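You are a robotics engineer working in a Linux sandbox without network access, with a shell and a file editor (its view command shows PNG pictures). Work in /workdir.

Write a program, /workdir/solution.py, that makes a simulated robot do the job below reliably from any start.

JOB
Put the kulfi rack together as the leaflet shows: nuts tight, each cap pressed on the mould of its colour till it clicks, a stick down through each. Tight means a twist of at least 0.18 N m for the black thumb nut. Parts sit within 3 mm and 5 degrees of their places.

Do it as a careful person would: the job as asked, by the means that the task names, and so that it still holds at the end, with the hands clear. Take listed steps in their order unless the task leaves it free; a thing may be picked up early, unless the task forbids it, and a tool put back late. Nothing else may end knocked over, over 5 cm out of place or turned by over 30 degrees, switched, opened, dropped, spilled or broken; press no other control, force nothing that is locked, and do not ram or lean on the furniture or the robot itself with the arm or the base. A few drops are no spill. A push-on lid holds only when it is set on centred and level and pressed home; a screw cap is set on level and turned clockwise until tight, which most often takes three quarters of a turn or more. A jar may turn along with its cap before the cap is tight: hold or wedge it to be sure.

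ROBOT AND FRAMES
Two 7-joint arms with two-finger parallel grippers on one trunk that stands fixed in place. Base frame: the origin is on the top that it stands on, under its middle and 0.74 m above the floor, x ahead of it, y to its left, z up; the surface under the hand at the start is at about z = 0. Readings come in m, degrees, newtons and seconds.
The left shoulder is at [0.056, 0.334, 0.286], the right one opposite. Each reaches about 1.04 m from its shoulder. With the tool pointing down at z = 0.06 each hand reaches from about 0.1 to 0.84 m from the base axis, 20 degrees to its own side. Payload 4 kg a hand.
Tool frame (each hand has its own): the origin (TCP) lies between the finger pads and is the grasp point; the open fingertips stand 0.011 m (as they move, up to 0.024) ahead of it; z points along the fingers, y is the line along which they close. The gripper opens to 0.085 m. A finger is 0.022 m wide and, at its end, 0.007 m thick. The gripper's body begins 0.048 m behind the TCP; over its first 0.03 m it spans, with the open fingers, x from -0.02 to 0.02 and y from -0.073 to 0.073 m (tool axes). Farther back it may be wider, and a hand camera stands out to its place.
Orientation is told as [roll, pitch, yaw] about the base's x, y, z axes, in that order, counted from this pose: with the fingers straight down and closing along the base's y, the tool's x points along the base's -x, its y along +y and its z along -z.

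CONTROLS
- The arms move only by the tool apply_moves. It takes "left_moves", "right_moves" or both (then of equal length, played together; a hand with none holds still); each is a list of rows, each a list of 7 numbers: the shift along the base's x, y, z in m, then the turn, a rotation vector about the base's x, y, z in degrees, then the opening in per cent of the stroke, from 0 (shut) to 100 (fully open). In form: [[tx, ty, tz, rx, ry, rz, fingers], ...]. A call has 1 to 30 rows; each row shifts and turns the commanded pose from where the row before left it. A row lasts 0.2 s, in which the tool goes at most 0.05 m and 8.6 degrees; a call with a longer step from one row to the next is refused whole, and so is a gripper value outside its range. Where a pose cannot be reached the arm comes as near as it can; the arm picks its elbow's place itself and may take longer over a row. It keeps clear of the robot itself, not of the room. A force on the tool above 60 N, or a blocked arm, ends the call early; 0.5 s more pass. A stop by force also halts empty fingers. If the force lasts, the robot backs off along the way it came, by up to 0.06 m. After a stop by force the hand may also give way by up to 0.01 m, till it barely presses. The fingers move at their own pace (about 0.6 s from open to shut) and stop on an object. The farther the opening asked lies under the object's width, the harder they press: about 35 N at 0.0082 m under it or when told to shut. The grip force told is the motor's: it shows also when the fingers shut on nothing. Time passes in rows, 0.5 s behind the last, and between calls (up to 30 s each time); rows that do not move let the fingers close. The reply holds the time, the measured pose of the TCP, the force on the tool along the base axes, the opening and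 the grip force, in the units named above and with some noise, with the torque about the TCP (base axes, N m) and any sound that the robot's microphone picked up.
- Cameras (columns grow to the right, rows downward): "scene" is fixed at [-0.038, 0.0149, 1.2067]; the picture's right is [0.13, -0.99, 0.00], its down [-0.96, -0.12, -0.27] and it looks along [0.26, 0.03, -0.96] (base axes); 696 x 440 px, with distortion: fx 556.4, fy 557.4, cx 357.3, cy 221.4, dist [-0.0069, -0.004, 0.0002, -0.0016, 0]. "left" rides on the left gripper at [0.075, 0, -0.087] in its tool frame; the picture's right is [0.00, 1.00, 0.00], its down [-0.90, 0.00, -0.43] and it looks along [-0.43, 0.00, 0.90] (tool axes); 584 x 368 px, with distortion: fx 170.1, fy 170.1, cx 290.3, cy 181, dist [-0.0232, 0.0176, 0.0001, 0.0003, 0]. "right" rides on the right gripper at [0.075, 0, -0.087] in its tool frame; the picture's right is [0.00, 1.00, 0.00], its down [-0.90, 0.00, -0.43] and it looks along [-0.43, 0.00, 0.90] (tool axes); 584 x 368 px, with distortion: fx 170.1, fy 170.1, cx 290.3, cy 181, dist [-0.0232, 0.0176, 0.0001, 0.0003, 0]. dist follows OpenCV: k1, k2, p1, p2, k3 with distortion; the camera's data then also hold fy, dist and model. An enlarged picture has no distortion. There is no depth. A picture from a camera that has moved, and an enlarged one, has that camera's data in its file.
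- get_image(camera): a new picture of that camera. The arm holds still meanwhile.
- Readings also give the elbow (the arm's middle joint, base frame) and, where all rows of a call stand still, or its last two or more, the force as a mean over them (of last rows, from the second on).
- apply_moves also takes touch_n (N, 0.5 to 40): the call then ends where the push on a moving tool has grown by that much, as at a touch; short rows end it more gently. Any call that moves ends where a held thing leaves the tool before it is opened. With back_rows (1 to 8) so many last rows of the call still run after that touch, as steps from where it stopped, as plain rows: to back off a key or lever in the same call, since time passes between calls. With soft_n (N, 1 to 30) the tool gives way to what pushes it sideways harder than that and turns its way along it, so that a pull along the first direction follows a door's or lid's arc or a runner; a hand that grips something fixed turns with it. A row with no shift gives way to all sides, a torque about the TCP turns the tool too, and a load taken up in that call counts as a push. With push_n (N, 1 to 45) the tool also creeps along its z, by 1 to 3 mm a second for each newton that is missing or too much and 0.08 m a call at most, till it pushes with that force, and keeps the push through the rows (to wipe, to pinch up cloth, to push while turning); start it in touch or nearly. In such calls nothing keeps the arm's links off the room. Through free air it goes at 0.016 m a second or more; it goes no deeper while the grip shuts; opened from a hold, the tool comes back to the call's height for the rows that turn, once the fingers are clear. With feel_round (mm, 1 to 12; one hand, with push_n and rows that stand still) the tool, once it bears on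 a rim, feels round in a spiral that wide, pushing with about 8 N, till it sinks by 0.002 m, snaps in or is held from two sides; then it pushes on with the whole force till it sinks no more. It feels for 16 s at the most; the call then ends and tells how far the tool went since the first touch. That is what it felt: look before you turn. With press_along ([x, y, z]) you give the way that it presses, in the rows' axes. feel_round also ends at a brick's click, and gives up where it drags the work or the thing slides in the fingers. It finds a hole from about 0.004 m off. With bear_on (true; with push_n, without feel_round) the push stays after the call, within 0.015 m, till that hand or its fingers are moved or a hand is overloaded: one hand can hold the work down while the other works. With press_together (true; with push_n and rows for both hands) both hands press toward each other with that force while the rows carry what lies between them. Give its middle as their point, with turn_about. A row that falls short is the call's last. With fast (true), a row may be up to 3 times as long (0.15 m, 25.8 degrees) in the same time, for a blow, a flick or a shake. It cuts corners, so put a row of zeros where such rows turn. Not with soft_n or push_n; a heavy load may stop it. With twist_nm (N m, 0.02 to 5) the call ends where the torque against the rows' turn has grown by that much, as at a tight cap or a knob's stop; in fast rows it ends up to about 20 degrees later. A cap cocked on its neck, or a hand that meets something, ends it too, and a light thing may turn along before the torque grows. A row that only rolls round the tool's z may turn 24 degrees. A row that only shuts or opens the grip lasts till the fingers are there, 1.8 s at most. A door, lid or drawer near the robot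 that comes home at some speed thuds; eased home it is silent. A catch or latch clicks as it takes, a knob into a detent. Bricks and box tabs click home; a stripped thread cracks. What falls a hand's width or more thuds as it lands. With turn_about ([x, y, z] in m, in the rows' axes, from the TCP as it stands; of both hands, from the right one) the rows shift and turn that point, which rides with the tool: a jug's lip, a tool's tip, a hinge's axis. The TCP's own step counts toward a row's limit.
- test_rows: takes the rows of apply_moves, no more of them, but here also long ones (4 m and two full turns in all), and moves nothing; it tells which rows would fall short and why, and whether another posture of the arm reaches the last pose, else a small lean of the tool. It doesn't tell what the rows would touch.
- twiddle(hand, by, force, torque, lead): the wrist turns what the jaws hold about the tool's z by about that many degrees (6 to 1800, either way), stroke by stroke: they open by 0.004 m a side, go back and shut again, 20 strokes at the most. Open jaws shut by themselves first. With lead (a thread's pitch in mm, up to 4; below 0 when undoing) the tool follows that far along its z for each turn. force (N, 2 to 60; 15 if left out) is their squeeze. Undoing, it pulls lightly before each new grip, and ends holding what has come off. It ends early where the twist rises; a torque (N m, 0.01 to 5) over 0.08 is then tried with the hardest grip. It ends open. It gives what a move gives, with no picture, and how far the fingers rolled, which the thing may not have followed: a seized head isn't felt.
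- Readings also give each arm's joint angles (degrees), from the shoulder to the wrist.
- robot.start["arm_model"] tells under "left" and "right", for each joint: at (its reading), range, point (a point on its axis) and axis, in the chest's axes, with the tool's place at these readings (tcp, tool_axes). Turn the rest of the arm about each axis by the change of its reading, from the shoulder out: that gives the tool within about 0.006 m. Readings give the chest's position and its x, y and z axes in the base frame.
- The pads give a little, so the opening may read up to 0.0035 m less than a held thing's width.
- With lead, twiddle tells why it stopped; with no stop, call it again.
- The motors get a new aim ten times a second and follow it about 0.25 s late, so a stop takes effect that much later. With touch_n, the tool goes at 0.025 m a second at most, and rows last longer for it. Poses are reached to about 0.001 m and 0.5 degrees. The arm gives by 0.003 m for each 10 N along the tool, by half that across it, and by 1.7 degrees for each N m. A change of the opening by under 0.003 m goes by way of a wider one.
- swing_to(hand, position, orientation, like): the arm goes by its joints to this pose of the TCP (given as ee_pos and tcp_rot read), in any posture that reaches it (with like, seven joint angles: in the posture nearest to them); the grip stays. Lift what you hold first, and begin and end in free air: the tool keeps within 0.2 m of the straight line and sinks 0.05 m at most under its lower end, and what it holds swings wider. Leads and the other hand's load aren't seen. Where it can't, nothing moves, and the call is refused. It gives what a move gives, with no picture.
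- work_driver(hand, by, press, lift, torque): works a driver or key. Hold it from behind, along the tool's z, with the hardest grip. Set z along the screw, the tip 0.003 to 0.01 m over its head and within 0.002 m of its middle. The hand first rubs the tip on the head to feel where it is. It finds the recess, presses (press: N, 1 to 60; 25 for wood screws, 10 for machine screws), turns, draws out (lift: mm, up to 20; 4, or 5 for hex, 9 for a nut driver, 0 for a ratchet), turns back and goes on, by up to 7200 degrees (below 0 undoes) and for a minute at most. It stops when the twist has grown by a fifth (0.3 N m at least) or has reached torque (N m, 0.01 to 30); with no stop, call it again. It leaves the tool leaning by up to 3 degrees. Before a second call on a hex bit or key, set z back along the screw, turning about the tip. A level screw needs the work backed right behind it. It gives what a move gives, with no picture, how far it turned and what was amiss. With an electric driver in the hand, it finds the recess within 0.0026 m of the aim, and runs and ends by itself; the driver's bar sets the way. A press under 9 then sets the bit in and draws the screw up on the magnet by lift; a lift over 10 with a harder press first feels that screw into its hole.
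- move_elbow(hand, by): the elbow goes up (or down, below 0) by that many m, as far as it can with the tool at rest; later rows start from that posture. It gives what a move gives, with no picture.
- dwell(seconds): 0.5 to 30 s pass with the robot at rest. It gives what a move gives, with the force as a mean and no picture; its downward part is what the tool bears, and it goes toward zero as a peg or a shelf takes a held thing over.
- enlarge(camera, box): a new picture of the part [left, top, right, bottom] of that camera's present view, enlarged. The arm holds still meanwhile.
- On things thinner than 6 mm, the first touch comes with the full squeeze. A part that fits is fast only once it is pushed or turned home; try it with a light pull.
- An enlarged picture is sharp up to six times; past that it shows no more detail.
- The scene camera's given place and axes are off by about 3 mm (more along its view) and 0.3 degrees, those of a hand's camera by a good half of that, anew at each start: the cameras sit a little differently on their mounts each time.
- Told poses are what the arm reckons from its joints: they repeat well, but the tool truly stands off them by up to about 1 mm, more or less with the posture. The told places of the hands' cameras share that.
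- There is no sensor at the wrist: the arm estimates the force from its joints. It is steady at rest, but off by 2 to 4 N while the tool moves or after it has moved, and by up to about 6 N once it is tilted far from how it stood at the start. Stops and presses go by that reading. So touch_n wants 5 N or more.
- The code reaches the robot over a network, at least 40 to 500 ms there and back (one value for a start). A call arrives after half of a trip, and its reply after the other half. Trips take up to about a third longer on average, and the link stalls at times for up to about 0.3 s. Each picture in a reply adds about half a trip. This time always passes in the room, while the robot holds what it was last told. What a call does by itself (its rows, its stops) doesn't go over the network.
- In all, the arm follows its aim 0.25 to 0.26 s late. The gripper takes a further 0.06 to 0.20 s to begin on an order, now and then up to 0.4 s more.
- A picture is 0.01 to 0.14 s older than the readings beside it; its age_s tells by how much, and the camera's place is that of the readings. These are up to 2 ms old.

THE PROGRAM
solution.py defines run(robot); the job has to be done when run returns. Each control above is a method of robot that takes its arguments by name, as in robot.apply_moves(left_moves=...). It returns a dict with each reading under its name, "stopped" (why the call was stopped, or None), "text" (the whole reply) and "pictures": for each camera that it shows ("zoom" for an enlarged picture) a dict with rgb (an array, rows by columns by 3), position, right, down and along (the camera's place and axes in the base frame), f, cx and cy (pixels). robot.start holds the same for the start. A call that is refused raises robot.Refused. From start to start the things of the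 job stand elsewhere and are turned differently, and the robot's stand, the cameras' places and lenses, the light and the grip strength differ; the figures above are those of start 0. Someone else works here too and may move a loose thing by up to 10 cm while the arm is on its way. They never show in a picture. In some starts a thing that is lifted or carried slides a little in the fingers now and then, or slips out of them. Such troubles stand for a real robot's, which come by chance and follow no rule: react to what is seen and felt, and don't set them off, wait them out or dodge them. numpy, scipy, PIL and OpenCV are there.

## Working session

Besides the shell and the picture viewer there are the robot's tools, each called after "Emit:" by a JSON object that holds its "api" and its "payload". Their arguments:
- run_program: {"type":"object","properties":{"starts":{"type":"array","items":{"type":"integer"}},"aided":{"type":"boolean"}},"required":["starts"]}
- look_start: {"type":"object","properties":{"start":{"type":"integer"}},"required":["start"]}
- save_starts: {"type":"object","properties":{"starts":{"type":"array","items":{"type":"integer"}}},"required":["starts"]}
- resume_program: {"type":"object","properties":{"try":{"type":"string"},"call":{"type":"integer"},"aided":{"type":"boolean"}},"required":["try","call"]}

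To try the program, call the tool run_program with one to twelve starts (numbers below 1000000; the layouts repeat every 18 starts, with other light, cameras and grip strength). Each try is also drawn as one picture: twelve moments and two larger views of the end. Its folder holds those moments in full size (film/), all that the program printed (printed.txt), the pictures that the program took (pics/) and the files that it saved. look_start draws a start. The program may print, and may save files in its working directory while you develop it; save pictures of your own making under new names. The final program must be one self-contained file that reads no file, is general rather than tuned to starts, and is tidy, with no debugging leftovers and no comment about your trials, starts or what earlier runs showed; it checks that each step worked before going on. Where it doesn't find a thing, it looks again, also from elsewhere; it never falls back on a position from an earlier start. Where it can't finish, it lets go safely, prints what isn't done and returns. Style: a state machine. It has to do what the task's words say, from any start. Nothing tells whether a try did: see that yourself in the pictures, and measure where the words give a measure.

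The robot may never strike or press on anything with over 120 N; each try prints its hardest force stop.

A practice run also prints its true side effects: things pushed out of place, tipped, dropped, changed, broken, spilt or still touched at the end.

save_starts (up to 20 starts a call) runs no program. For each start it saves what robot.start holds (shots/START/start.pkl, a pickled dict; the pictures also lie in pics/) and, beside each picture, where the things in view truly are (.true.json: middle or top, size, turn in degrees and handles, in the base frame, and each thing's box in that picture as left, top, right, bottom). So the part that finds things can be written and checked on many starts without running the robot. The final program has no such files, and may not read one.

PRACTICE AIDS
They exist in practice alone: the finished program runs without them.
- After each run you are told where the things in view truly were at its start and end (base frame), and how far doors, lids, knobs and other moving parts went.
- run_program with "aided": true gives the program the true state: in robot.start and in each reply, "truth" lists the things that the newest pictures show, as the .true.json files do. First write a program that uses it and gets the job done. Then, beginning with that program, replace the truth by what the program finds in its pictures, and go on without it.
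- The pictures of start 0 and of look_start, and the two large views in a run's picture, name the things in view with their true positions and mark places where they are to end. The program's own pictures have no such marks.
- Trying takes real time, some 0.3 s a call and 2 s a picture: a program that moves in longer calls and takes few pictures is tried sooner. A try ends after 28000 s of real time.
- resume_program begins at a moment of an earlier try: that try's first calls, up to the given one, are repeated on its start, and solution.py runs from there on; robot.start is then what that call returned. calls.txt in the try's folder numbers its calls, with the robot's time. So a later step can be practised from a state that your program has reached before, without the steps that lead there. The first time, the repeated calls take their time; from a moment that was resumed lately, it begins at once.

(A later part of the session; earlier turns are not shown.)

Emit:
{"api": "run_program", "payload": {"starts": [96,97,98,99,100,101,102,103,104,105,106,107]}}

```text
start 96: the program ran to its end; ended at 1011 s after 597 calls; force stops 0; side effects: none; picture: runs/047_start96/film.png
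truly, at the start (base frame, m): kulfi rack base middle [0.276, -0.076, 0.031], turned -87.0 degrees; holed guide middle [0.173, -0.391, 0.022], turned -93.0 degrees; pink kulfi mould middle [-0.002, 0.185, 0.035], turned -106.0 degrees; bamboo stick middle [0.252, -0.284, 0.069], turned -93.0 degrees; green kulfi mould middle [0.218, 0.113, 0.039], turned 86.0 degrees; bamboo stick middle [0.25, -0.324, 0.069], turned -93.0 degrees; orange kulfi mould middle [0.216, 0.293, 0.039], turned 155.0 degrees; bamboo stick middle [0.252, -0.365, 0.069], turned -93.0 degrees; blue kulfi mould middle [0.178, -0.136, 0.035], turned -99.0 degrees; bamboo stick middle [0.247, -0.404, 0.069], turned -93.0 degrees; black thumb nut middle [0.314, -0.387, 0.013], turned -62.0 degrees; black thumb nut middle [0.299, -0.323, 0.013], turned -80.0 degrees; pink mould cap middle [0.292, 0.453, 0.012], turned 61.0 degrees; green mould cap middle [0.368, 0.238, 0.012], turned -88.0 degrees; orange mould cap middle [0.092, 0.075, 0.012], turned -13.0 degrees; blue mould cap middle [0.185, 0.209, 0.016], turned 37.0 degrees
truly, at the end (base frame, m): kulfi rack base middle [0.276, -0.078, 0.031], turned -88.0 degrees; holed guide middle [0.276, -0.078, 0.051], turned 93.0 degrees; pink kulfi mould middle [0.272, 0.008, 0.043], turned -36.0 degrees; bamboo stick middle [0.273, 0.009, 0.077], turned -89.0 degrees; green kulfi mould middle [0.275, -0.05, 0.043], turned 85.0 degrees; bamboo stick middle [0.275, -0.05, 0.077], turned -89.0 degrees; orange kulfi mould middle [0.277, -0.107, 0.043], turned 141.0 degrees; bamboo stick middle [0.277, -0.107, 0.077], turned -70.0 degrees; blue kulfi mould middle [0.28, -0.165, 0.043], turned -91.0 degrees; bamboo stick middle [0.28, -0.165, 0.077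], turned -55.0 degrees; black thumb nut middle [0.281, -0.203, 0.062], turned 51.0 degrees; black thumb nut middle [0.27, 0.047, 0.062], turned -36.0 degrees; pink mould cap middle [0.272, 0.008, 0.082], turned -26.0 degrees; green mould cap middle [0.275, -0.05, 0.082], turned -129.0 degrees; orange mould cap middle [0.277, -0.107, 0.082], turned -45.0 degrees; blue mould cap middle [0.28, -0.165, 0.082], turned 15.0 degrees
reach: the second nut is not where it was expected
The kulfi rack is put together.

start 97: the program ran to its end; ended at 965 s after 552 calls; force stops 0; side effects: none; picture: runs/047_start97/film.png
truly, at the start (base frame, m): kulfi rack base middle [0.374, -0.128, 0.031], turned -75.0 degrees; holed guide middle [0.275, -0.45, 0.022], turned -90.0 degrees; pink kulfi mould middle [0.281, 0.121, 0.039], turned 9.0 degrees; bamboo stick middle [0.349, -0.34, 0.069], turned -90.0 degrees; green kulfi mould middle [0.11, 0.146, 0.035], turned 27.0 degrees; bamboo stick middle [0.349, -0.38, 0.069], turned -90.0 degrees; orange kulfi mould middle [0.415, 0.288, 0.039], turned 141.0 degrees; bamboo stick middle [0.353, -0.42, 0.069], turned -90.0 degrees; blue kulfi mould middle [0.248, -0.016, 0.035], turned -42.0 degrees; bamboo stick middle [0.349, -0.46, 0.069], turned -90.0 degrees; black thumb nut middle [0.194, -0.361, 0.009], turned -173.0 degrees; black thumb nut middle [0.555, -0.464, 0.009], turned 118.0 degrees; pink mould cap middle [0.292, 0.22, 0.016], turned -90.0 degrees; green mould cap middle [0.417, 0.398, 0.012], turned -105.0 degrees; orange mould cap middle [0.292, 0.29, 0.016], turned -90.0 degrees; blue mould cap middle [0.215, 0.344, 0.012], turned -29.0 degrees
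truly, at the end (base frame, m): kulfi rack base middle [0.372, -0.123, 0.031], turned -76.0 degrees; holed guide middle [0.373, -0.123, 0.051], turned -76.0 degrees; pink kulfi mould middle [0.351, -0.039, 0.043], turned 6.0 degrees; bamboo stick middle [0.351, -0.039, 0.077], turned -100.0 degrees; green kulfi mould middle [0.365, -0.095, 0.043], turned 25.0 degrees; bamboo stick middle [0.365, -0.095, 0.077], turned -106.0 degrees; orange kulfi mould middle [0.38, -0.151, 0.043], turned 106.0 degrees; bamboo stick middle [0.38, -0.151, 0.077], turned -113.0 degrees; blue kulfi mould middle [0.395, -0.207, 0.043], turned -29.0 degrees; bamboo stick middle [0.395, -0.207, 0.077], turned -55.0 degrees; black thumb nut middle [0.342, -0.002, 0.062], turned -165.0 degrees; black thumb nut middle [0.403, -0.245, 0.062], turned -146.0 degrees; pink mould cap middle [0.351, -0.039, 0.082], turned -101.0 degrees; green mould cap middle [0.365, -0.095, 0.082], turned -157.0 degrees; orange mould cap middle [0.38, -0.151, 0.082], turned -127.0 degrees; blue mould cap middle [0.395, -0.207, 0.082], turned -70.0 degrees
The kulfi rack is put together.

start 98: the program ran to its end; ended at 842 s after 530 calls; force stops 0; side effects: none; picture: runs/047_start98/film.png
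truly, at the start (base frame, m): kulfi rack base middle [0.359, -0.12, 0.031], turned -91.0 degrees; holed guide middle [0.272, -0.46, 0.022], turned -87.0 degrees; pink kulfi mould middle [0.456, 0.274, 0.035], turned 119.0 degrees; bamboo stick middle [0.341, -0.346, 0.069], turned -87.0 degrees; green kulfi mould middle [0.413, 0.086, 0.039], turned 31.0 degrees; bamboo stick middle [0.345, -0.386, 0.069], turned -87.0 degrees; orange kulfi mould middle [0.241, -0.107, 0.035], turned 67.0 degrees; bamboo stick middle [0.348, -0.427, 0.069], turned -87.0 degrees; blue kulfi mould middle [0.47, 0.19, 0.035], turned -15.0 degrees; bamboo stick middle [0.35, -0.467, 0.069], turned -87.0 degrees; black thumb nut middle [0.572, -0.523, 0.009], turned -95.0 degrees; black thumb nut middle [0.422, -0.522, 0.013], turned -154.0 degrees; pink mould cap middle [0.292, 0.22, 0.016], turned -90.0 degrees; green mould cap middle [0.295, 0.129, 0.016], turned 113.0 degrees; orange mould cap middle [0.196, 0.38, 0.012], turned 169.0 degrees; blue mould cap middle [0.107, 0.216, 0.012], turned 38.0 degrees
truly, at the end (base frame, m): kulfi rack base middle [0.358, -0.123, 0.031], turned -92.0 degrees; holed guide middle [0.357, -0.123, 0.051], turned -92.0 degrees; pink kulfi mould middle [0.36, -0.036, 0.043], turned 78.0 degrees; bamboo stick middle [0.359, -0.036, 0.077], turned -92.0 degrees; green kulfi mould middle [0.358, -0.093, 0.043], turned 11.0 degrees; bamboo stick middle [0.358, -0.094, 0.077], turned -102.0 degrees; orange kulfi mould middle [0.356, -0.151, 0.043], turned 71.0 degrees; bamboo stick middle [0.357, -0.151, 0.077], turned -98.0 degrees; blue kulfi mould middle [0.355, -0.21, 0.043], turned -51.0 degrees; bamboo stick middle [0.355, -0.21, 0.077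], turned -77.0 degrees; black thumb nut middle [0.353, -0.248, 0.062], turned -12.0 degrees; black thumb nut middle [0.362, 0.001, 0.062], turned -34.0 degrees; pink mould cap middle [0.36, -0.036, 0.082], turned -100.0 degrees; green mould cap middle [0.358, -0.093, 0.082], turned 105.0 degrees; orange mould cap middle [0.356, -0.151, 0.082], turned 139.0 degrees; blue mould cap middle [0.355, -0.21, 0.082], turned 73.0 degrees
The kulfi rack is put together.

start 99: the program ran to its end; ended at 876 s after 550 calls; force stops 0; side effects: none; picture: runs/047_start99/film.png
truly, at the start (base frame, m): kulfi rack base middle [0.35, -0.041, 0.031], turned -89.0 degrees; holed guide middle [0.275, -0.35, 0.022], turned -90.0 degrees; pink kulfi mould middle [0.283, 0.504, 0.035], turned -7.0 degrees; bamboo stick middle [0.349, -0.24, 0.069], turned -90.0 degrees; green kulfi mould middle [0.168, 0.411, 0.035], turned 17.0 degrees; bamboo stick middle [0.349, -0.28, 0.069], turned -90.0 degrees; orange kulfi mould middle [0.163, 0.172, 0.035], turned -33.0 degrees; bamboo stick middle [0.353, -0.321, 0.069], turned -90.0 degrees; blue kulfi mould middle [0.419, 0.339, 0.039], turned -108.0 degrees; bamboo stick middle [0.349, -0.36, 0.069], turned -90.0 degrees; black thumb nut middle [0.489, -0.354, 0.009], turned -132.0 degrees; black thumb nut middle [0.421, -0.251, 0.013], turned -7.0 degrees; pink mould cap middle [0.238, 0.067, 0.012], turned 47.0 degrees; orange mould cap middle [0.277, 0.186, 0.016], turned -173.0 degrees; blue mould cap middle [0.197, -0.076, 0.012], turned 46.0 degrees; leaflet middle [0.596, -0.094, 0.133], turned -93.0 degrees
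truly, at the end (base frame, m): kulfi rack base middle [0.347, -0.041, 0.031], turned -89.0 degrees; holed guide middle [0.347, -0.041, 0.051], turned -89.0 degrees; pink kulfi mould middle [0.345, 0.045, 0.043], turned -86.0 degrees; bamboo stick middle [0.346, 0.046, 0.077], turned -94.0 degrees; green kulfi mould middle [0.346, -0.012, 0.043], turned 33.0 degrees; bamboo stick middle [0.346, -0.012, 0.077], turned -96.0 degrees; orange kulfi mould middle [0.347, -0.07, 0.043], turned -45.0 degrees; bamboo stick middle [0.348, -0.069, 0.077], turned -93.0 degrees; blue kulfi mould middle [0.348, -0.128, 0.043], turned -152.0 degrees; bamboo stick middle [0.348, -0.127, 0.077], turned -50.0 degrees; black thumb nut middle [0.348, -0.166, 0.062], turned -23.0 degrees; black thumb nut middle [0.346, 0.084, 0.062], turned 75.0 degrees; pink mould cap middle [0.345, 0.045, 0.082], turned 56.0 degrees; green mould cap middle [0.346, -0.012, 0.082], turned 0.0 degrees; orange mould cap middle [0.347, -0.07, 0.082], turned 174.0 degrees; blue mould cap middle [0.348, -0.128, 0.082], turned 39.0 degrees
The kulfi rack is put together.

start 100: the program ran to its end; ended at 821 s after 540 calls; force stops 0; side effects: none; picture: runs/047_start100/film.png
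truly, at the start (base frame, m): kulfi rack base middle [0.394, -0.136, 0.031], turned -96.0 degrees; holed guide middle [0.275, -0.45, 0.022], turned -90.0 degrees; pink kulfi mould middle [0.222, -0.039, 0.035], turned -38.0 degrees; bamboo stick middle [0.349, -0.339, 0.069], turned -90.0 degrees; green kulfi mould middle [0.386, 0.058, 0.039], turned -134.0 degrees; bamboo stick middle [0.349, -0.38, 0.069], turned -90.0 degrees; orange kulfi mould middle [0.459, 0.314, 0.035], turned -7.0 degrees; bamboo stick middle [0.35, -0.42, 0.069], turned -90.0 degrees; blue kulfi mould middle [0.491, 0.197, 0.035], turned -163.0 degrees; bamboo stick middle [0.349, -0.46, 0.069], turned -90.0 degrees; black thumb nut middle [0.396, -0.415, 0.013], turned -137.0 degrees; black thumb nut middle [0.505, -0.434, 0.009], turned 176.0 degrees; pink mould cap middle [0.317, 0.152, 0.016], turned 107.0 degrees; green mould cap middle [0.25, -0.229, 0.012], turned 85.0 degrees; orange mould cap middle [0.077, 0.101, 0.012], turned -42.0 degrees; blue mould cap middle [0.156, 0.299, 0.012], turned -154.0 degrees
truly, at the end (base frame, m): kulfi rack base middle [0.392, -0.135, 0.031], turned -97.0 degrees; holed guide middle [0.392, -0.136, 0.051], turned -97.0 degrees; pink kulfi mould middle [0.402, -0.05, 0.043], turned -49.0 degrees; bamboo stick middle [0.402, -0.05, 0.077], turned -104.0 degrees; green kulfi mould middle [0.396, -0.107, 0.043], turned -131.0 degrees; bamboo stick middle [0.396, -0.107, 0.077], turned -110.0 degrees; orange kulfi mould middle [0.388, -0.164, 0.043], turned -67.0 degrees; bamboo stick middle [0.388, -0.165, 0.077], turned -108.0 degrees; blue kulfi mould middle [0.382, -0.222, 0.043], turned 152.0 degrees; bamboo stick middle [0.381, -0.222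, 0.077], turned -51.0 degrees; black thumb nut middle [0.408, -0.011, 0.062], turned -101.0 degrees; black thumb nut middle [0.377, -0.259, 0.062], turned -122.0 degrees; pink mould cap middle [0.402, -0.05, 0.082], turned 102.0 degrees; green mould cap middle [0.396, -0.107, 0.082], turned 101.0 degrees; orange mould cap middle [0.388, -0.164, 0.082], turned -85.0 degrees; blue mould cap middle [0.382, -0.222, 0.082], turned -102.0 degrees
The kulfi rack is put together.

start 101: the program ran to its end; ended at 1172 s after 609 calls; force stops 0; side effects: none; picture: runs/047_start101/film.png
truly, at the start (base frame, m): kulfi rack base middle [0.284, -0.136, 0.031], turned -93.0 degrees; holed guide middle [0.182, -0.453, 0.022], turned -89.0 degrees; pink kulfi mould middle [0.104, -0.114, 0.035], turned -114.0 degrees; bamboo stick middle [0.255, -0.342, 0.069], turned -89.0 degrees; green kulfi mould middle [0.358, 0.167, 0.035], turned -5.0 degrees; bamboo stick middle [0.255, -0.381, 0.069], turned -89.0 degrees; orange kulfi mould middle [0.04, 0.143, 0.035], turned -122.0 degrees; bamboo stick middle [0.259, -0.423, 0.069], turned -89.0 degrees; blue kulfi mould middle [0.382, 0.311, 0.035], turned -135.0 degrees; bamboo stick middle [0.256, -0.462, 0.069], turned -89.0 degrees; black thumb nut middle [0.304, -0.368, 0.013], turned 112.0 degrees; pink mould cap middle [0.183, 0.182, 0.016], turned 92.0 degrees; orange mould cap middle [0.192, 0.29, 0.016], turned -90.0 degrees; blue mould cap middle [0.216, 0.103, 0.016], turned 31.0 degrees; leaflet middle [0.482, -0.133, 0.133], turned -87.0 degrees; brown tray middle [0.246, -0.452, 0.017], turned -89.0 degrees
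truly, at the end (base frame, m): kulfi rack base middle [0.282, -0.138, 0.031], turned -92.0 degrees; holed guide middle [0.282, -0.137, 0.051], turned 88.0 degrees; pink kulfi mould middle [0.285, -0.051, 0.043], turned -101.0 degrees; bamboo stick middle [0.284, -0.051, 0.077], turned -64.0 degrees; green kulfi mould middle [0.282, -0.108, 0.043], turned -37.0 degrees; bamboo stick middle [0.283, -0.108, 0.077], turned -81.0 degrees; bamboo stick middle [0.281, -0.166, 0.077], turned -99.0 degrees; blue kulfi mould middle [0.279, -0.224, 0.043], turned 163.0 degrees; bamboo stick middle [0.279, -0.224, 0.077], turned -41.0 degrees; black thumb nut middle [0.287, -0.013, 0.062], turned 159.0 degrees; black thumb nut middle [0.277, -0.263, 0.062], turned 77.0 degrees; pink mould cap middle [0.285, -0.051, 0.082], turned 73.0 degrees; green mould cap middle [0.282, -0.108, 0.082], turned -90.0 degrees; orange mould cap middle [0.281, -0.166, 0.082], turned -107.0 degrees; blue mould cap middle [0.279, -0.224, 0.082], turned -3.0 degrees; folded yellow t-shirt middle [0.084, -0.859, 0.03], turned -89.0 degrees
reach: the orange mould is not where it was expected
The kulfi rack is put together.

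start 102: the program ran to its end; ended at 1086 s after 620 calls; force stops 0; side effects: none; picture: runs/047_start102/film.png
truly, at the start (base frame, m): kulfi rack base middle [0.354, -0.027, 0.031], turned -91.0 degrees; holed guide middle [0.284, -0.347, 0.022], turned -92.0 degrees; pink kulfi mould middle [0.103, 0.219, 0.035], turned 70.0 degrees; bamboo stick middle [0.363, -0.24, 0.069], turned -92.0 degrees; green kulfi mould middle [0.364, 0.514, 0.035], turned 15.0 degrees; bamboo stick middle [0.361, -0.28, 0.069], turned -92.0 degrees; orange kulfi mould middle [0.278, 0.32, 0.039], turned 176.0 degrees; bamboo stick middle [0.36, -0.32, 0.069], turned -92.0 degrees; blue kulfi mould middle [0.265, 0.102, 0.035], turned -6.0 degrees; bamboo stick middle [0.358, -0.36, 0.069], turned -92.0 degrees; black thumb nut middle [0.272, -0.148, 0.009], turned -59.0 degrees; black thumb nut middle [0.2, -0.393, 0.009], turned -13.0 degrees; pink mould cap middle [0.304, 0.245, 0.016], turned -8.0 degrees; green mould cap middle [0.508, 0.238, 0.012], turned -62.0 degrees; orange mould cap middle [0.592, 0.387, 0.012], turned -23.0 degrees; blue mould cap middle [0.186, 0.266, 0.012], turned 166.0 degrees
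truly, at the end (base frame, m): kulfi rack base middle [0.353, -0.028, 0.031], turned -91.0 degrees; holed guide middle [0.353, -0.028, 0.051], turned -91.0 degrees; pink kulfi mould middle [0.355, 0.059, 0.043], turned 145.0 degrees; bamboo stick middle [0.355, 0.059, 0.077], turned -87.0 degrees; green kulfi mould middle [0.354, 0.001, 0.043], turned -62.0 degrees; bamboo stick middle [0.354, 0.001, 0.077], turned -92.0 degrees; orange kulfi mould middle [0.352, -0.057, 0.043], turned 156.0 degrees; bamboo stick middle [0.353, -0.056, 0.077], turned -99.0 degrees; blue kulfi mould middle [0.351, -0.114, 0.043], turned -8.0 degrees; bamboo stick middle [0.351, -0.115, 0.077], turned -60.0 degrees; black thumb nut middle [0.355, 0.097, 0.062], turned -37.0 degrees; black thumb nut middle [0.35, -0.153, 0.062], turned -3.0 degrees; pink mould cap middle [0.355, 0.059, 0.082], turned -8.0 degrees; green mould cap middle [0.354, 0.001, 0.082], turned -92.0 degrees; orange mould cap middle [0.352, -0.057, 0.082], turned -32.0 degrees; blue mould cap middle [0.351, -0.115, 0.082], turned 135.0 degrees
grasp: the right arm was stopped: stopped in row 4 (right hand): the held thing left the tool; the commanded pose is now the measured one
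The kulfi rack is put together.

start 103: the program ran to its end; ended at 907 s after 547 calls; force stops 0; side effects: none; picture: runs/047_start103/film.png
truly, at the start (base frame, m): kulfi rack base middle [0.359, -0.13, 0.031], turned -90.0 degrees; holed guide middle [0.275, -0.45, 0.022], turned -90.0 degrees; pink kulfi mould middle [0.264, -0.075, 0.035], turned 131.0 degrees; bamboo stick middle [0.349, -0.34, 0.069], turned -90.0 degrees; green kulfi mould middle [0.551, 0.289, 0.035], turned -100.0 degrees; bamboo stick middle [0.349, -0.38, 0.069], turned -90.0 degrees; orange kulfi mould middle [0.419, 0.061, 0.039], turned 25.0 degrees; bamboo stick middle [0.35, -0.42, 0.069], turned -90.0 degrees; blue kulfi mould middle [0.309, 0.278, 0.039], turned -47.0 degrees; bamboo stick middle [0.349, -0.46, 0.069], turned -90.0 degrees; black thumb nut middle [0.272, -0.252, 0.009], turned 100.0 degrees; black thumb nut middle [0.457, -0.669, 0.009], turned 34.0 degrees; pink mould cap middle [0.12, 0.128, 0.012], turned -88.0 degrees; green mould cap middle [0.211, 0.006, 0.012], turned 12.0 degrees; orange mould cap middle [0.297, 0.101, 0.016], turned -10.0 degrees; blue mould cap middle [0.188, 0.361, 0.012], turned 50.0 degrees
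truly, at the end (base frame, m): kulfi rack base middle [0.357, -0.13, 0.031], turned -91.0 degrees; holed guide middle [0.358, -0.13, 0.051], turned -90.0 degrees; pink kulfi mould middle [0.358, -0.043, 0.043], turned 127.0 degrees; bamboo stick middle [0.358, -0.043, 0.077], turned -123.0 degrees; green kulfi mould middle [0.357, -0.101, 0.043], turned -139.0 degrees; bamboo stick middle [0.357, -0.101, 0.077], turned -98.0 degrees; orange kulfi mould middle [0.357, -0.159, 0.043], turned 24.0 degrees; bamboo stick middle [0.357, -0.159, 0.077], turned -108.0 degrees; blue kulfi mould middle [0.358, -0.217, 0.043], turned -51.0 degrees; bamboo stick middle [0.358, -0.217, 0.077], turned -52.0 degrees; black thumb nut middle [0.359, -0.005, 0.062], turned 131.0 degrees; black thumb nut middle [0.356, -0.255, 0.062], turned 93.0 degrees; pink mould cap middle [0.358, -0.043, 0.082], turned -106.0 degrees; green mould cap middle [0.357, -0.101, 0.082], turned 11.0 degrees; orange mould cap middle [0.357, -0.159, 0.082], turned -38.0 degrees; blue mould cap middle [0.358, -0.217, 0.082], turned 7.0 degrees
insert: the stick for the pink cap does not go down into its seat
The kulfi rack is put together.

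start 104: the program ran to its end; ended at 869 s after 550 calls; force stops 0; side effects: none; picture: runs/047_start104/film.png
truly, at the start (base frame, m): kulfi rack base middle [0.398, -0.144, 0.031], turned -89.0 degrees; holed guide middle [0.275, -0.45, 0.022], turned -90.0 degrees; pink kulfi mould middle [0.295, 0.168, 0.039], turned 140.0 degrees; bamboo stick middle [0.349, -0.34, 0.069], turned -90.0 degrees; green kulfi mould middle [0.396, 0.387, 0.035], turned 164.0 degrees; bamboo stick middle [0.349, -0.38, 0.069], turned -90.0 degrees; orange kulfi mould middle [0.141, 0.214, 0.035], turned 112.0 degrees; bamboo stick middle [0.35, -0.42, 0.069], turned -90.0 degrees; blue kulfi mould middle [0.378, 0.151, 0.039], turned -74.0 degrees; bamboo stick middle [0.349, -0.46, 0.069], turned -90.0 degrees; black thumb nut middle [0.499, -0.493, 0.009], turned 158.0 degrees; black thumb nut middle [0.483, -0.383, 0.009], turned -75.0 degrees; pink mould cap middle [0.285, -0.092, 0.012], turned -122.0 degrees; green mould cap middle [0.168, -0.239, 0.012], turned -127.0 degrees; orange mould cap middle [0.098, 0.117, 0.012], turned -144.0 degrees; blue mould cap middle [0.272, 0.393, 0.012], turned -104.0 degrees
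truly, at the end (base frame, m): kulfi rack base middle [0.396, -0.14, 0.031], turned -90.0 degrees; holed guide middle [0.395, -0.141, 0.051], turned -90.0 degrees; pink kulfi mould middle [0.395, -0.054, 0.043], turned 130.0 degrees; bamboo stick middle [0.396, -0.054, 0.077], turned -90.0 degrees; green kulfi mould middle [0.396, -0.111, 0.043], turned 113.0 degrees; bamboo stick middle [0.396, -0.111, 0.077], turned -104.0 degrees; orange kulfi mould middle [0.395, -0.17, 0.043], turned 106.0 degrees; bamboo stick middle [0.395, -0.17, 0.077], turned -106.0 degrees; blue kulfi mould middle [0.395, -0.228, 0.043], turned -79.0 degrees; bamboo stick middle [0.395, -0.228, 0.077], turned -60.0 degrees; black thumb nut middle [0.397, -0.265, 0.062], turned -123.0 degrees; black thumb nut middle [0.395, -0.015, 0.062], turned 17.0 degrees; pink mould cap middle [0.395, -0.054, 0.082], turned -128.0 degrees; green mould cap middle [0.396, -0.111, 0.082], turned -113.0 degrees; orange mould cap middle [0.395, -0.17, 0.082], turned 178.0 degrees; blue mould cap middle [0.395, -0.228, 0.082], turned -149.0 degrees
reach: the green mould is not where it was expected
The kulfi rack is put together.

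start 105: the program ran to its end; ended at 1122 s after 566 calls; force stops 0; side effects: none; picture: runs/047_start105/film.png
truly, at the start (base frame, m): kulfi rack base middle [0.334, -0.085, 0.031], turned -99.0 degrees; holed guide middle [0.238, -0.404, 0.022], turned -92.0 degrees; pink kulfi mould middle [0.243, 0.247, 0.039], turned -29.0 degrees; bamboo stick middle [0.316, -0.297, 0.069], turned -92.0 degrees; green kulfi mould middle [0.303, 0.45, 0.035], turned -132.0 degrees; bamboo stick middle [0.314, -0.337, 0.069], turned -92.0 degrees; orange kulfi mould middle [0.447, 0.238, 0.035], turned 175.0 degrees; bamboo stick middle [0.316, -0.378, 0.069], turned -92.0 degrees; blue kulfi mould middle [0.37, 0.319, 0.039], turned -15.0 degrees; bamboo stick middle [0.311, -0.417, 0.069], turned -92.0 degrees; black thumb nut middle [0.444, -0.401, 0.009], turned -157.0 degrees; black thumb nut middle [0.138, -0.364, 0.009], turned -19.0 degrees; pink mould cap middle [0.071, 0.235, 0.012], turned -47.0 degrees; green mould cap middle [0.088, -0.183, 0.012], turned -38.0 degrees; orange mould cap middle [0.153, 0.39, 0.012], turned -171.0 degrees; blue mould cap middle [0.184, 0.044, 0.012], turned 25.0 degrees
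truly, at the end (base frame, m): kulfi rack base middle [0.336, -0.083, 0.031], turned -100.0 degrees; holed guide middle [0.336, -0.084, 0.051], turned 80.0 degrees; pink kulfi mould middle [0.351, 0.001, 0.043], turned -33.0 degrees; bamboo stick middle [0.35, 0.001, 0.077], turned -90.0 degrees; green kulfi mould middle [0.341, -0.056, 0.043], turned 144.0 degrees; bamboo stick middle [0.341, -0.055, 0.077], turned -92.0 degrees; orange kulfi mould middle [0.331, -0.113, 0.043], turned 121.0 degrees; bamboo stick middle [0.331, -0.113, 0.077], turned -103.0 degrees; blue kulfi mould middle [0.321, -0.171, 0.043], turned -67.0 degrees; bamboo stick middle [0.321, -0.171, 0.077], turned -52.0 degrees; black thumb nut middle [0.357, 0.04, 0.062], turned -61.0 degrees; black thumb nut middle [0.315, -0.207, 0.062], turned -64.0 degrees; pink mould cap middle [0.351, 0.001, 0.082], turned -43.0 degrees; green mould cap middle [0.341, -0.056, 0.082], turned -40.0 degrees; orange mould cap middle [0.331, -0.113, 0.082], turned -131.0 degrees; blue mould cap middle [0.321, -0.171, 0.082], turned 6.0 degrees
The kulfi rack is put together.

start 106: the program ran to its end; ended at 1025 s after 612 calls; force stops 0; side effects: none; picture: runs/047_start106/film.png
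truly, at the start (base frame, m): kulfi rack base middle [0.306, -0.111, 0.031], turned -129.0 degrees; holed guide middle [0.275, -0.44, 0.022], turned -89.0 degrees; pink kulfi mould middle [0.417, 0.084, 0.039], turned 144.0 degrees; bamboo stick middle [0.347, -0.328, 0.069], turned -89.0 degrees; green kulfi mould middle [0.226, 0.341, 0.035], turned -23.0 degrees; bamboo stick middle [0.347, -0.368, 0.069], turned -89.0 degrees; orange kulfi mould middle [0.507, 0.287, 0.035], turned 164.0 degrees; bamboo stick middle [0.352, -0.409, 0.069], turned -89.0 degrees; blue kulfi mould middle [0.349, 0.306, 0.039], turned -118.0 degrees; bamboo stick middle [0.349, -0.448, 0.069], turned -89.0 degrees; black thumb nut middle [0.144, -0.307, 0.009], turned -55.0 degrees; black thumb nut middle [0.463, -0.658, 0.009], turned 123.0 degrees; pink mould cap middle [0.501, 0.178, 0.012], turned 43.0 degrees; green mould cap middle [0.285, 0.128, 0.016], turned -81.0 degrees; orange mould cap middle [0.187, 0.087, 0.012], turned 131.0 degrees; blue mould cap middle [0.392, 0.393, 0.012], turned -162.0 degrees
truly, at the end (base frame, m): kulfi rack base middle [0.304, -0.112, 0.031], turned -130.0 degrees; holed guide middle [0.304, -0.112, 0.051], turned 50.0 degrees; pink kulfi mould middle [0.359, -0.045, 0.043], turned 81.0 degrees; bamboo stick middle [0.359, -0.045, 0.077], turned -95.0 degrees; green kulfi mould middle [0.323, -0.09, 0.043], turned -33.0 degrees; bamboo stick middle [0.322, -0.09, 0.077], turned -91.0 degrees; orange kulfi mould middle [0.286, -0.134, 0.043], turned 80.0 degrees; bamboo stick middle [0.286, -0.134, 0.077], turned -90.0 degrees; blue kulfi mould middle [0.249, -0.179, 0.043], turned 166.0 degrees; bamboo stick middle [0.249, -0.179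, 0.077], turned -38.0 degrees; black thumb nut middle [0.384, -0.016, 0.062], turned -143.0 degrees; black thumb nut middle [0.224, -0.208, 0.062], turned -125.0 degrees; pink mould cap middle [0.359, -0.045, 0.082], turned 23.0 degrees; green mould cap middle [0.323, -0.09, 0.082], turned -76.0 degrees; orange mould cap middle [0.286, -0.134, 0.082], turned 105.0 degrees; blue mould cap middle [0.249, -0.179, 0.082], turned 118.0 degrees
reach: the second nut is not where it was expected
The kulfi rack is put together.

start 107: the program ran to its end; ended at 919 s after 563 calls; force stops 0; side effects: none; picture: runs/047_start107/film.png
truly, at the start (base frame, m): kulfi rack base middle [0.265, -0.175, 0.031], turned 121.0 degrees; holed guide middle [0.225, -0.5, 0.022], turned -90.0 degrees; pink kulfi mould middle [0.456, 0.094, 0.035], turned 5.0 degrees; bamboo stick middle [0.299, -0.389, 0.069], turned -90.0 degrees; green kulfi mould middle [0.231, 0.246, 0.039], turned -89.0 degrees; bamboo stick middle [0.299, -0.43, 0.069], turned -90.0 degrees; orange kulfi mould middle [0.132, 0.136, 0.035], turned -88.0 degrees; bamboo stick middle [0.302, -0.47, 0.069], turned -90.0 degrees; blue kulfi mould middle [0.324, 0.229, 0.039], turned 71.0 degrees; bamboo stick middle [0.299, -0.51, 0.069], turned -90.0 degrees; black thumb nut middle [0.44, -0.519, 0.009], turned -8.0 degrees; black thumb nut middle [0.357, -0.462, 0.013], turned 72.0 degrees; pink mould cap middle [0.042, 0.214, 0.012], turned 12.0 degrees; green mould cap middle [0.266, 0.02, 0.016], turned 18.0 degrees; orange mould cap middle [0.448, 0.174, 0.012], turned -114.0 degrees; blue mould cap middle [0.294, 0.145, 0.016], turned -117.0 degrees
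truly, at the end (base frame, m): kulfi rack base middle [0.262, -0.176, 0.031], turned 121.0 degrees; holed guide middle [0.262, -0.176, 0.051], turned 121.0 degrees; pink kulfi mould middle [0.217, -0.101, 0.043], turned -36.0 degrees; bamboo stick middle [0.217, -0.101, 0.077], turned -94.0 degrees; green kulfi mould middle [0.248, -0.151, 0.043], turned -72.0 degrees; bamboo stick middle [0.248, -0.151, 0.077], turned -4.0 degrees; orange kulfi mould middle [0.277, -0.201, 0.043], turned -82.0 degrees; bamboo stick middle [0.277, -0.201, 0.077], turned -105.0 degrees; blue kulfi mould middle [0.306, -0.251, 0.043], turned 31.0 degrees; bamboo stick middle [0.307, -0.251, 0.077], turned -44.0 degrees; black thumb nut middle [0.326, -0.283, 0.062], turned 40.0 degrees; black thumb nut middle [0.198, -0.069, 0.062], turned -163.0 degrees; pink mould cap middle [0.217, -0.101, 0.082], turned 103.0 degrees; green mould cap middle [0.248, -0.151, 0.082], turned 7.0 degrees; orange mould cap middle [0.277, -0.201, 0.082], turned -138.0 degrees; blue mould cap middle [0.307, -0.251, 0.082], turned -149.0 degrees
reach: the green cap is not where it was expected
The kulfi rack is put together.
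```

View /workdir/runs/047_start101/film.png

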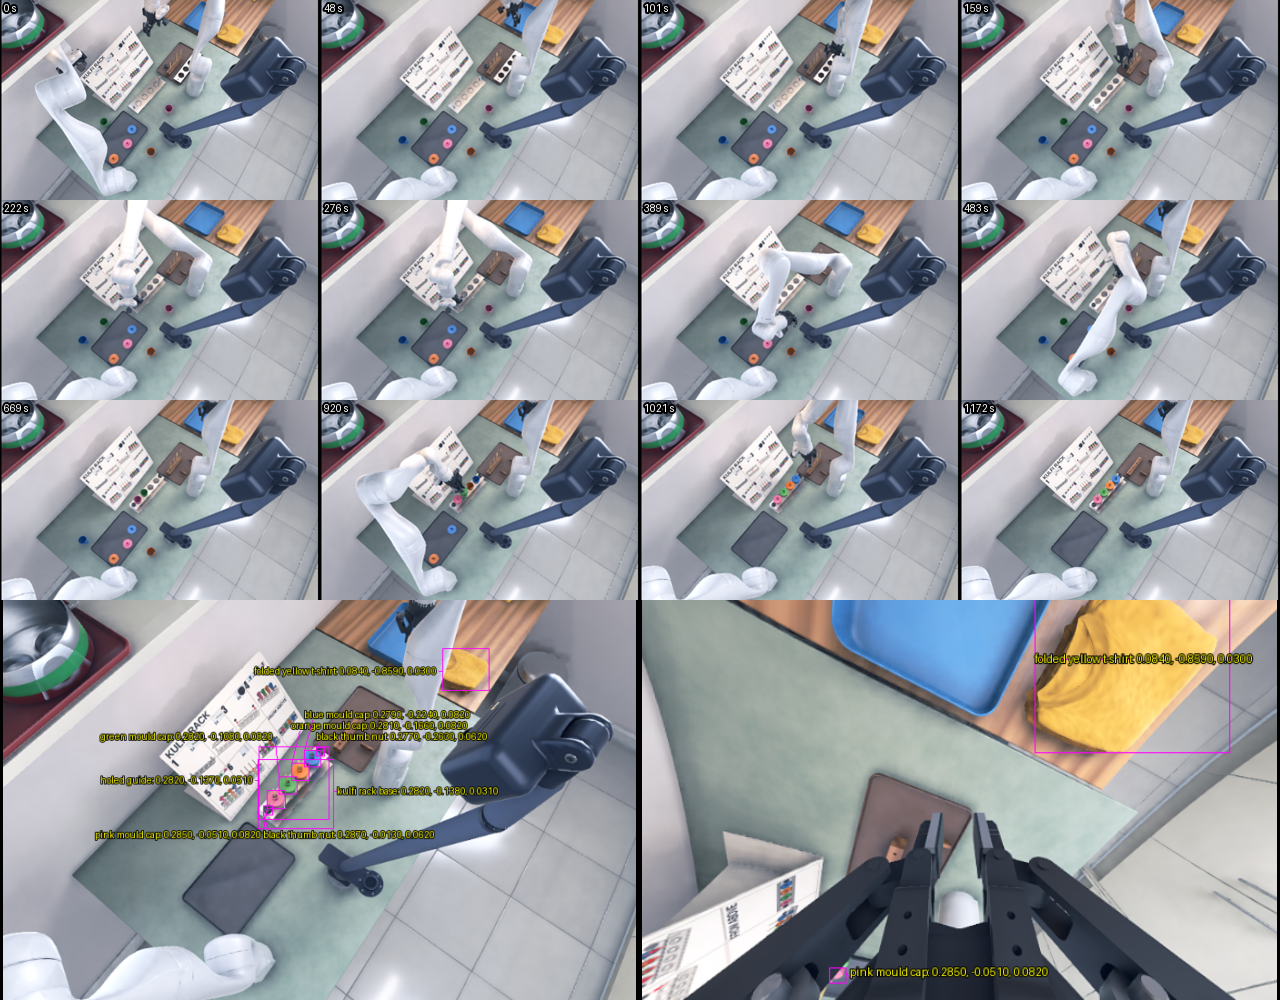

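```bash
cd /workdir && ls runs/047_start102 && head -c 1500 runs/047_start102/calls.txt && echo && grep -n -i "left the tool" runs/047_start10*/calls.txt runs/047_start9*/calls.txt | head
```

```text
calls.txt
film
film.png
pics
printed.txt
solution.py
1 1.6 s apply_moves
2 10.4 s swing_to
3 10.6 s enlarge
4 10.8 s enlarge
5 13.2 s apply_moves
6 21.5 s swing_to
7 21.7 s enlarge
8 22.0 s enlarge
9 26.2 s apply_moves
10 27.6 s apply_moves
11 27.8 s enlarge
12 29.6 s apply_moves
13 29.8 s enlarge
14 31.8 s apply_moves
15 32.0 s enlarge
16 34.0 s apply_moves
17 34.2 s enlarge
18 38.3 s apply_moves
19 41.9 s apply_moves
20 45.9 s apply_moves
21 47.4 s apply_moves
22 47.6 s enlarge
23 49.5 s apply_moves
24 49.7 s enlarge
25 52.5 s apply_moves
26 52.7 s enlarge
27 54.6 s apply_moves
28 54.8 s enlarge
29 59.9 s apply_moves
30 63.2 s apply_moves
31 93.4 s apply_moves
32 97.5 s apply_moves
33 99.4 s move_elbow
34 102.3 s apply_moves
35 102.5 s enlarge
36 103.0 s enlarge
37 106.2 s apply_moves
38 106.4 s enlarge
39 107.5 s apply_moves
40 109.0 s apply_moves
41 109.9 s apply_moves
42 111.7 s apply_moves
43 113.2 s apply_moves
44 118.0 s apply_moves
45 119.9 s apply_moves
46 120.1 s enlarge
47 120.5 s enlarge
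48 122.6 s apply_moves
49 122.8 s enlarge
50 123.8 s apply_moves
51 125.5 s apply_moves
52 126.3 s apply_moves
53 127.2 s apply_moves
54 128.1 s apply_moves
55 129.0 s apply_moves
56 129.9 s apply_moves
57 133.2 s apply_moves
58 134.7 s apply_moves
59 135.7 s apply_moves
60 135.9 s enlarge
61 143.3 s apply_moves
62 143.4 s enlarge
63 144.0 s enlarge
64 147.5 s apply_moves
65 147.7 s enlarge
66 148.8 s apply_moves
67 149.7 s apply_moves
68 151.2 s apply_moves
69 152.1 s apply_moves
70 153.9 s apply_moves
71 155.4 s apply_moves
72 15
```

```bash
cd /workdir && ls runs/047_start101/pics | grep png | tail -12; cat runs/047_start102/printed.txt; cat runs/047_start103/printed.txt; sed -n 1,200p src/70_job.py
```

```text
630_zoom.png
633_zoom.png
634_zoom.png
635_zoom.png
637_zoom.png
638_zoom.png
647_zoom.png
648_zoom.png
651_zoom.png
652_zoom.png
659_zoom.png
660_zoom.png
grasp: the right arm was stopped: stopped in row 4 (right hand): the held thing left the tool; the commanded pose is now the measured one
The kulfi rack is put together.
insert: the stick for the pink cap does not go down into its seat
The kulfi rack is put together.


# ----------------------------------------------------------------------------------------------- the job

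MOST_TRIES, MOST_SURVEYS, MOST_SETBACKS = 16, 4, 80  # the first two hold for each seat
FIRM, LIGHT = 8 * MM, 3.5 * MM  # how far under a part's width the fingers are told to close
PITCH, THREAD = 1 * MM, 6 * MM  # of the studs: a nut starts this far above its place
TIGHT = 0.23                    # N m
SLIDE = 20 * MM                 # how far a stick may have slid down in the fingers unnoticed
# Where a hand looks over its side of the table: x, y and yaw as for the left one. The second round is from elsewhere.
STATIONS = ([(0.3, y, 90) for y in (0.58, 0.39, 0.2, 0.01)],
            [(0.1, 0.62, 270), (0.33, 0.66, 270), (0.33, 0.42, 270), (0.33, 0.18, 270), (0.18, 0.1, 200)])


class Step(Enum):
    PREPARE = auto()
    SURVEY = auto()
    INSPECT = auto()
    CHOOSE = auto()
    REACH = auto()
    GRASP = auto()
    CARRY = auto()
    AIM = auto()
    INSERT = auto()
    SCREW = auto()
    TIGHTEN = auto()
    PRESS = auto()
    SET_DOWN = auto()
    RELEASE = auto()
    VERIFY = auto()
    RECOVER = auto()
    REDIRECT = auto()
    FINISH = auto()
    DONE = auto()


FASTENINGS = {NUT: Step.SCREW, CAP: Step.PRESS}


@dataclass
class Effort:
    """What has been done about the seat that is being filled."""
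    tries: int = 0
    surveys: int = 0
    presses: int = 0
    misses: int = 0    # how often the part has missed its seat since it was taken
    turned: float = 0  # how far a nut has been run down
    shunned: list = field(default_factory=list)  # the arms and tool poses of the moves that went wrong


class Job:
    """A state machine: each step is a method that does its part, checks it, and names the next step."""

    def __init__(self, robot):
        self.link = Link(robot)
        self.arms = {side: Arm(self.link, side) for side in SIDES}
        self.table = Table()
        self.effort = Effort()
        self.move = None
        self.laden = False

    def run(self):
        step, setbacks = Step.PREPARE, 0
        while step is not Step.DONE:
            try:
                step = getattr(self, step.name.lower())()
            except Exception as trouble:  # a setback, or a calculation that has too little to go by
                print(f"{step.name.lower()}: {trouble}")
                setbacks += 1
                step = Step.RECOVER if setbacks < MOST_SETBACKS else Step.FINISH

    @property
    def seat(self):
        """The first empty seat in the leaflet's order."""
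        return next((seat for seat in self.table.seats if not seat.part), None)

    @property
    def arm(self):
        return self.arms[self.move.side]

    @property
    def target(self):
        """The tool pose that has the held part where it is to go."""
        move = self.move
        return off_the_floor(self.hand_for(move.spot or self.table.goal(self.seat), move.place), move.hold.width, 0)

    @property
    def clicked(self):
        return self.seat.shape is CAP and any(sound in self.link.heard for sound in ("snap", "click"))

    def tick_off(self, seat, part):
        self.table.fill(seat, part)
        self.effort, self.link.heard = Effort(), ""

    # ------------------------------------------------------------------------------------------ moving

    def hand_for(self, pose, like):
        return hand_pose(self.move.part.shape, pose, self.move.grip, like)

    def space(self, arm):
        if self.laden and arm is self.arm:
            part = self.move.part
            return Space(self.table, arm.side, self.move.hold.width, [part], (part.shape, self.move.grip))
        return Space(self.table, arm.side, arm.opening)

    def finger_room(self):
        """The room that the hand has with its fingers open round the part."""
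        return Space(self.table, self.move.side, self.move.hold.width + OPEN_BY, [self.move.part])

    def travel(self, arm, goal):
        legs = self.space(arm).route(arm.pose, goal, winding=self.laden)
        if legs is None and not self.laden:
            self.park(arm)
            legs = self.space(arm).route(arm.pose, goal, winding=True)
        if legs is None:
            raise Setback(f"the {arm.side} arm has no clear way")
        arm.follow(legs)

    def rise(self, arm):
        """Lifts the hand straight up, out from among the things."""
        arm.go(self.space(arm).above(arm.pose))

    def park(self, arm):
        rest = rest_pose(arm.side)
        if rows_needed(arm.pose, rest) > 1 and not arm.tangled:
            with suppress(Setback):
                arm.follow(self.space(arm).route(arm.pose, rest) or [])
        if rows_needed(arm.pose, rest) > 1 or arm.tangled or arm.elbow_offset > 0.05:
            arm.withdraw()

    def make_way_for(self, arm):
        for other in self.arms.values():
            if other is not arm or other.tangled:
                self.park(other)

    def tour(self, arm, stations):
        """Takes the open hand to each of the poses that it has a clear way to, and yields there."""
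        arm.opening = STROKE
        for station in stations:
            legs = self.space(arm).route(arm.pose, station)
            if legs is not None:
                arm.follow(legs)
                arm.true_camera()
                yield

    def check_grip(self):
        if not self.arm.holding:
            raise Setback(f"the {self.seat.name} is not in the fingers")

    def stroke_arc(self):
        return max(SHORTEST_ARC, self.finger_room().free_arc(self.move.place))

    def stroke_made(self):
        """How far the hand has turned clockwise from where a stroke begins."""
        return wrap(self.move.place.yaw - self.arm.pose.yaw - LONGEST_ARC / 2) + LONGEST_ARC / 2

    def turn_back(self):
        """Lets go of the nut and turns back to where a stroke begins."""
        arm = self.arm
        arm.play(arm.rows_opening(self.move.hold.width + 10 * MM) + arm.rows_screwing(-self.stroke_made()))

    def grip_nut(self, opening):
        """Takes the nut anew for a stroke, square and centred."""
        arm, move = self.arm, self.move
        self.turn_back()
        move.grip = grip_on(move.hold, move.lean)
        arm.play(arm.rows_along([[self.hand_for(move.part.pose, arm.pose)]]) + arm.rows_opening(opening))
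        self.check_grip()

    # ----------------------------------------------------------------------------------------- looking

    def view_of(self, thing):
        return self.arm.view(thing.pose(thing.shape.skin))

    def sight(self, thing, views, name, start=None):
        if not self.table.track(thing, views, start or thing.pose):
            raise Setback(f"the {name} is not where it was expected")

    def sight_part(self):
        """Looks closely at the part to be taken, and brings the grasp up to date."""
        table, move, part = self.table, self.move, self.move.part
        self.sight(part, [self.view_of(part)], self.seat.name)
        if part.shape is STICK and table.hole_at(part.pose):
            # A stick leans a little in its hole. It is taken right over its foot, which is the end that has to be known.
            tray = table.trays[1]
            table.track(tray, [self.view_of(tray)], tray.pose)
            part.pose = table.hole_at(part.pose) or part.pose
        move.pick = off_the_floor(self.hand_for(part.pose, move.pick), move.hold.width, table.floor(move.pick.p))

    def sight_load(self, *also):
        """Measures how the part lies in the fingers, in a view that takes in these points too."""
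        self.check_grip()
        move, part, tool = self.move, self.move.part, self.arm.pose
        pivot, start = tool @ Pose(Z * (fingertip(move.hold.width) - 5 * MM)), tool @ move.grip
        view = self.arm.view(np.vstack([start(part.shape.corners), start(ring(28, 0)), *also]))
        if part.shape is STICK:
            match = fit(part, start, [view], (0.5, 2.5, 0.5), (0.3, 0.3, 0.3), frame=pivot)
            if abs(self.table.rack.pose.local(start.p)[1]) > 0.05:
                match.pose = swung_stick(view, match.pose, pivot, 0 if self.effort.misses else SLIDE)
        else:
```

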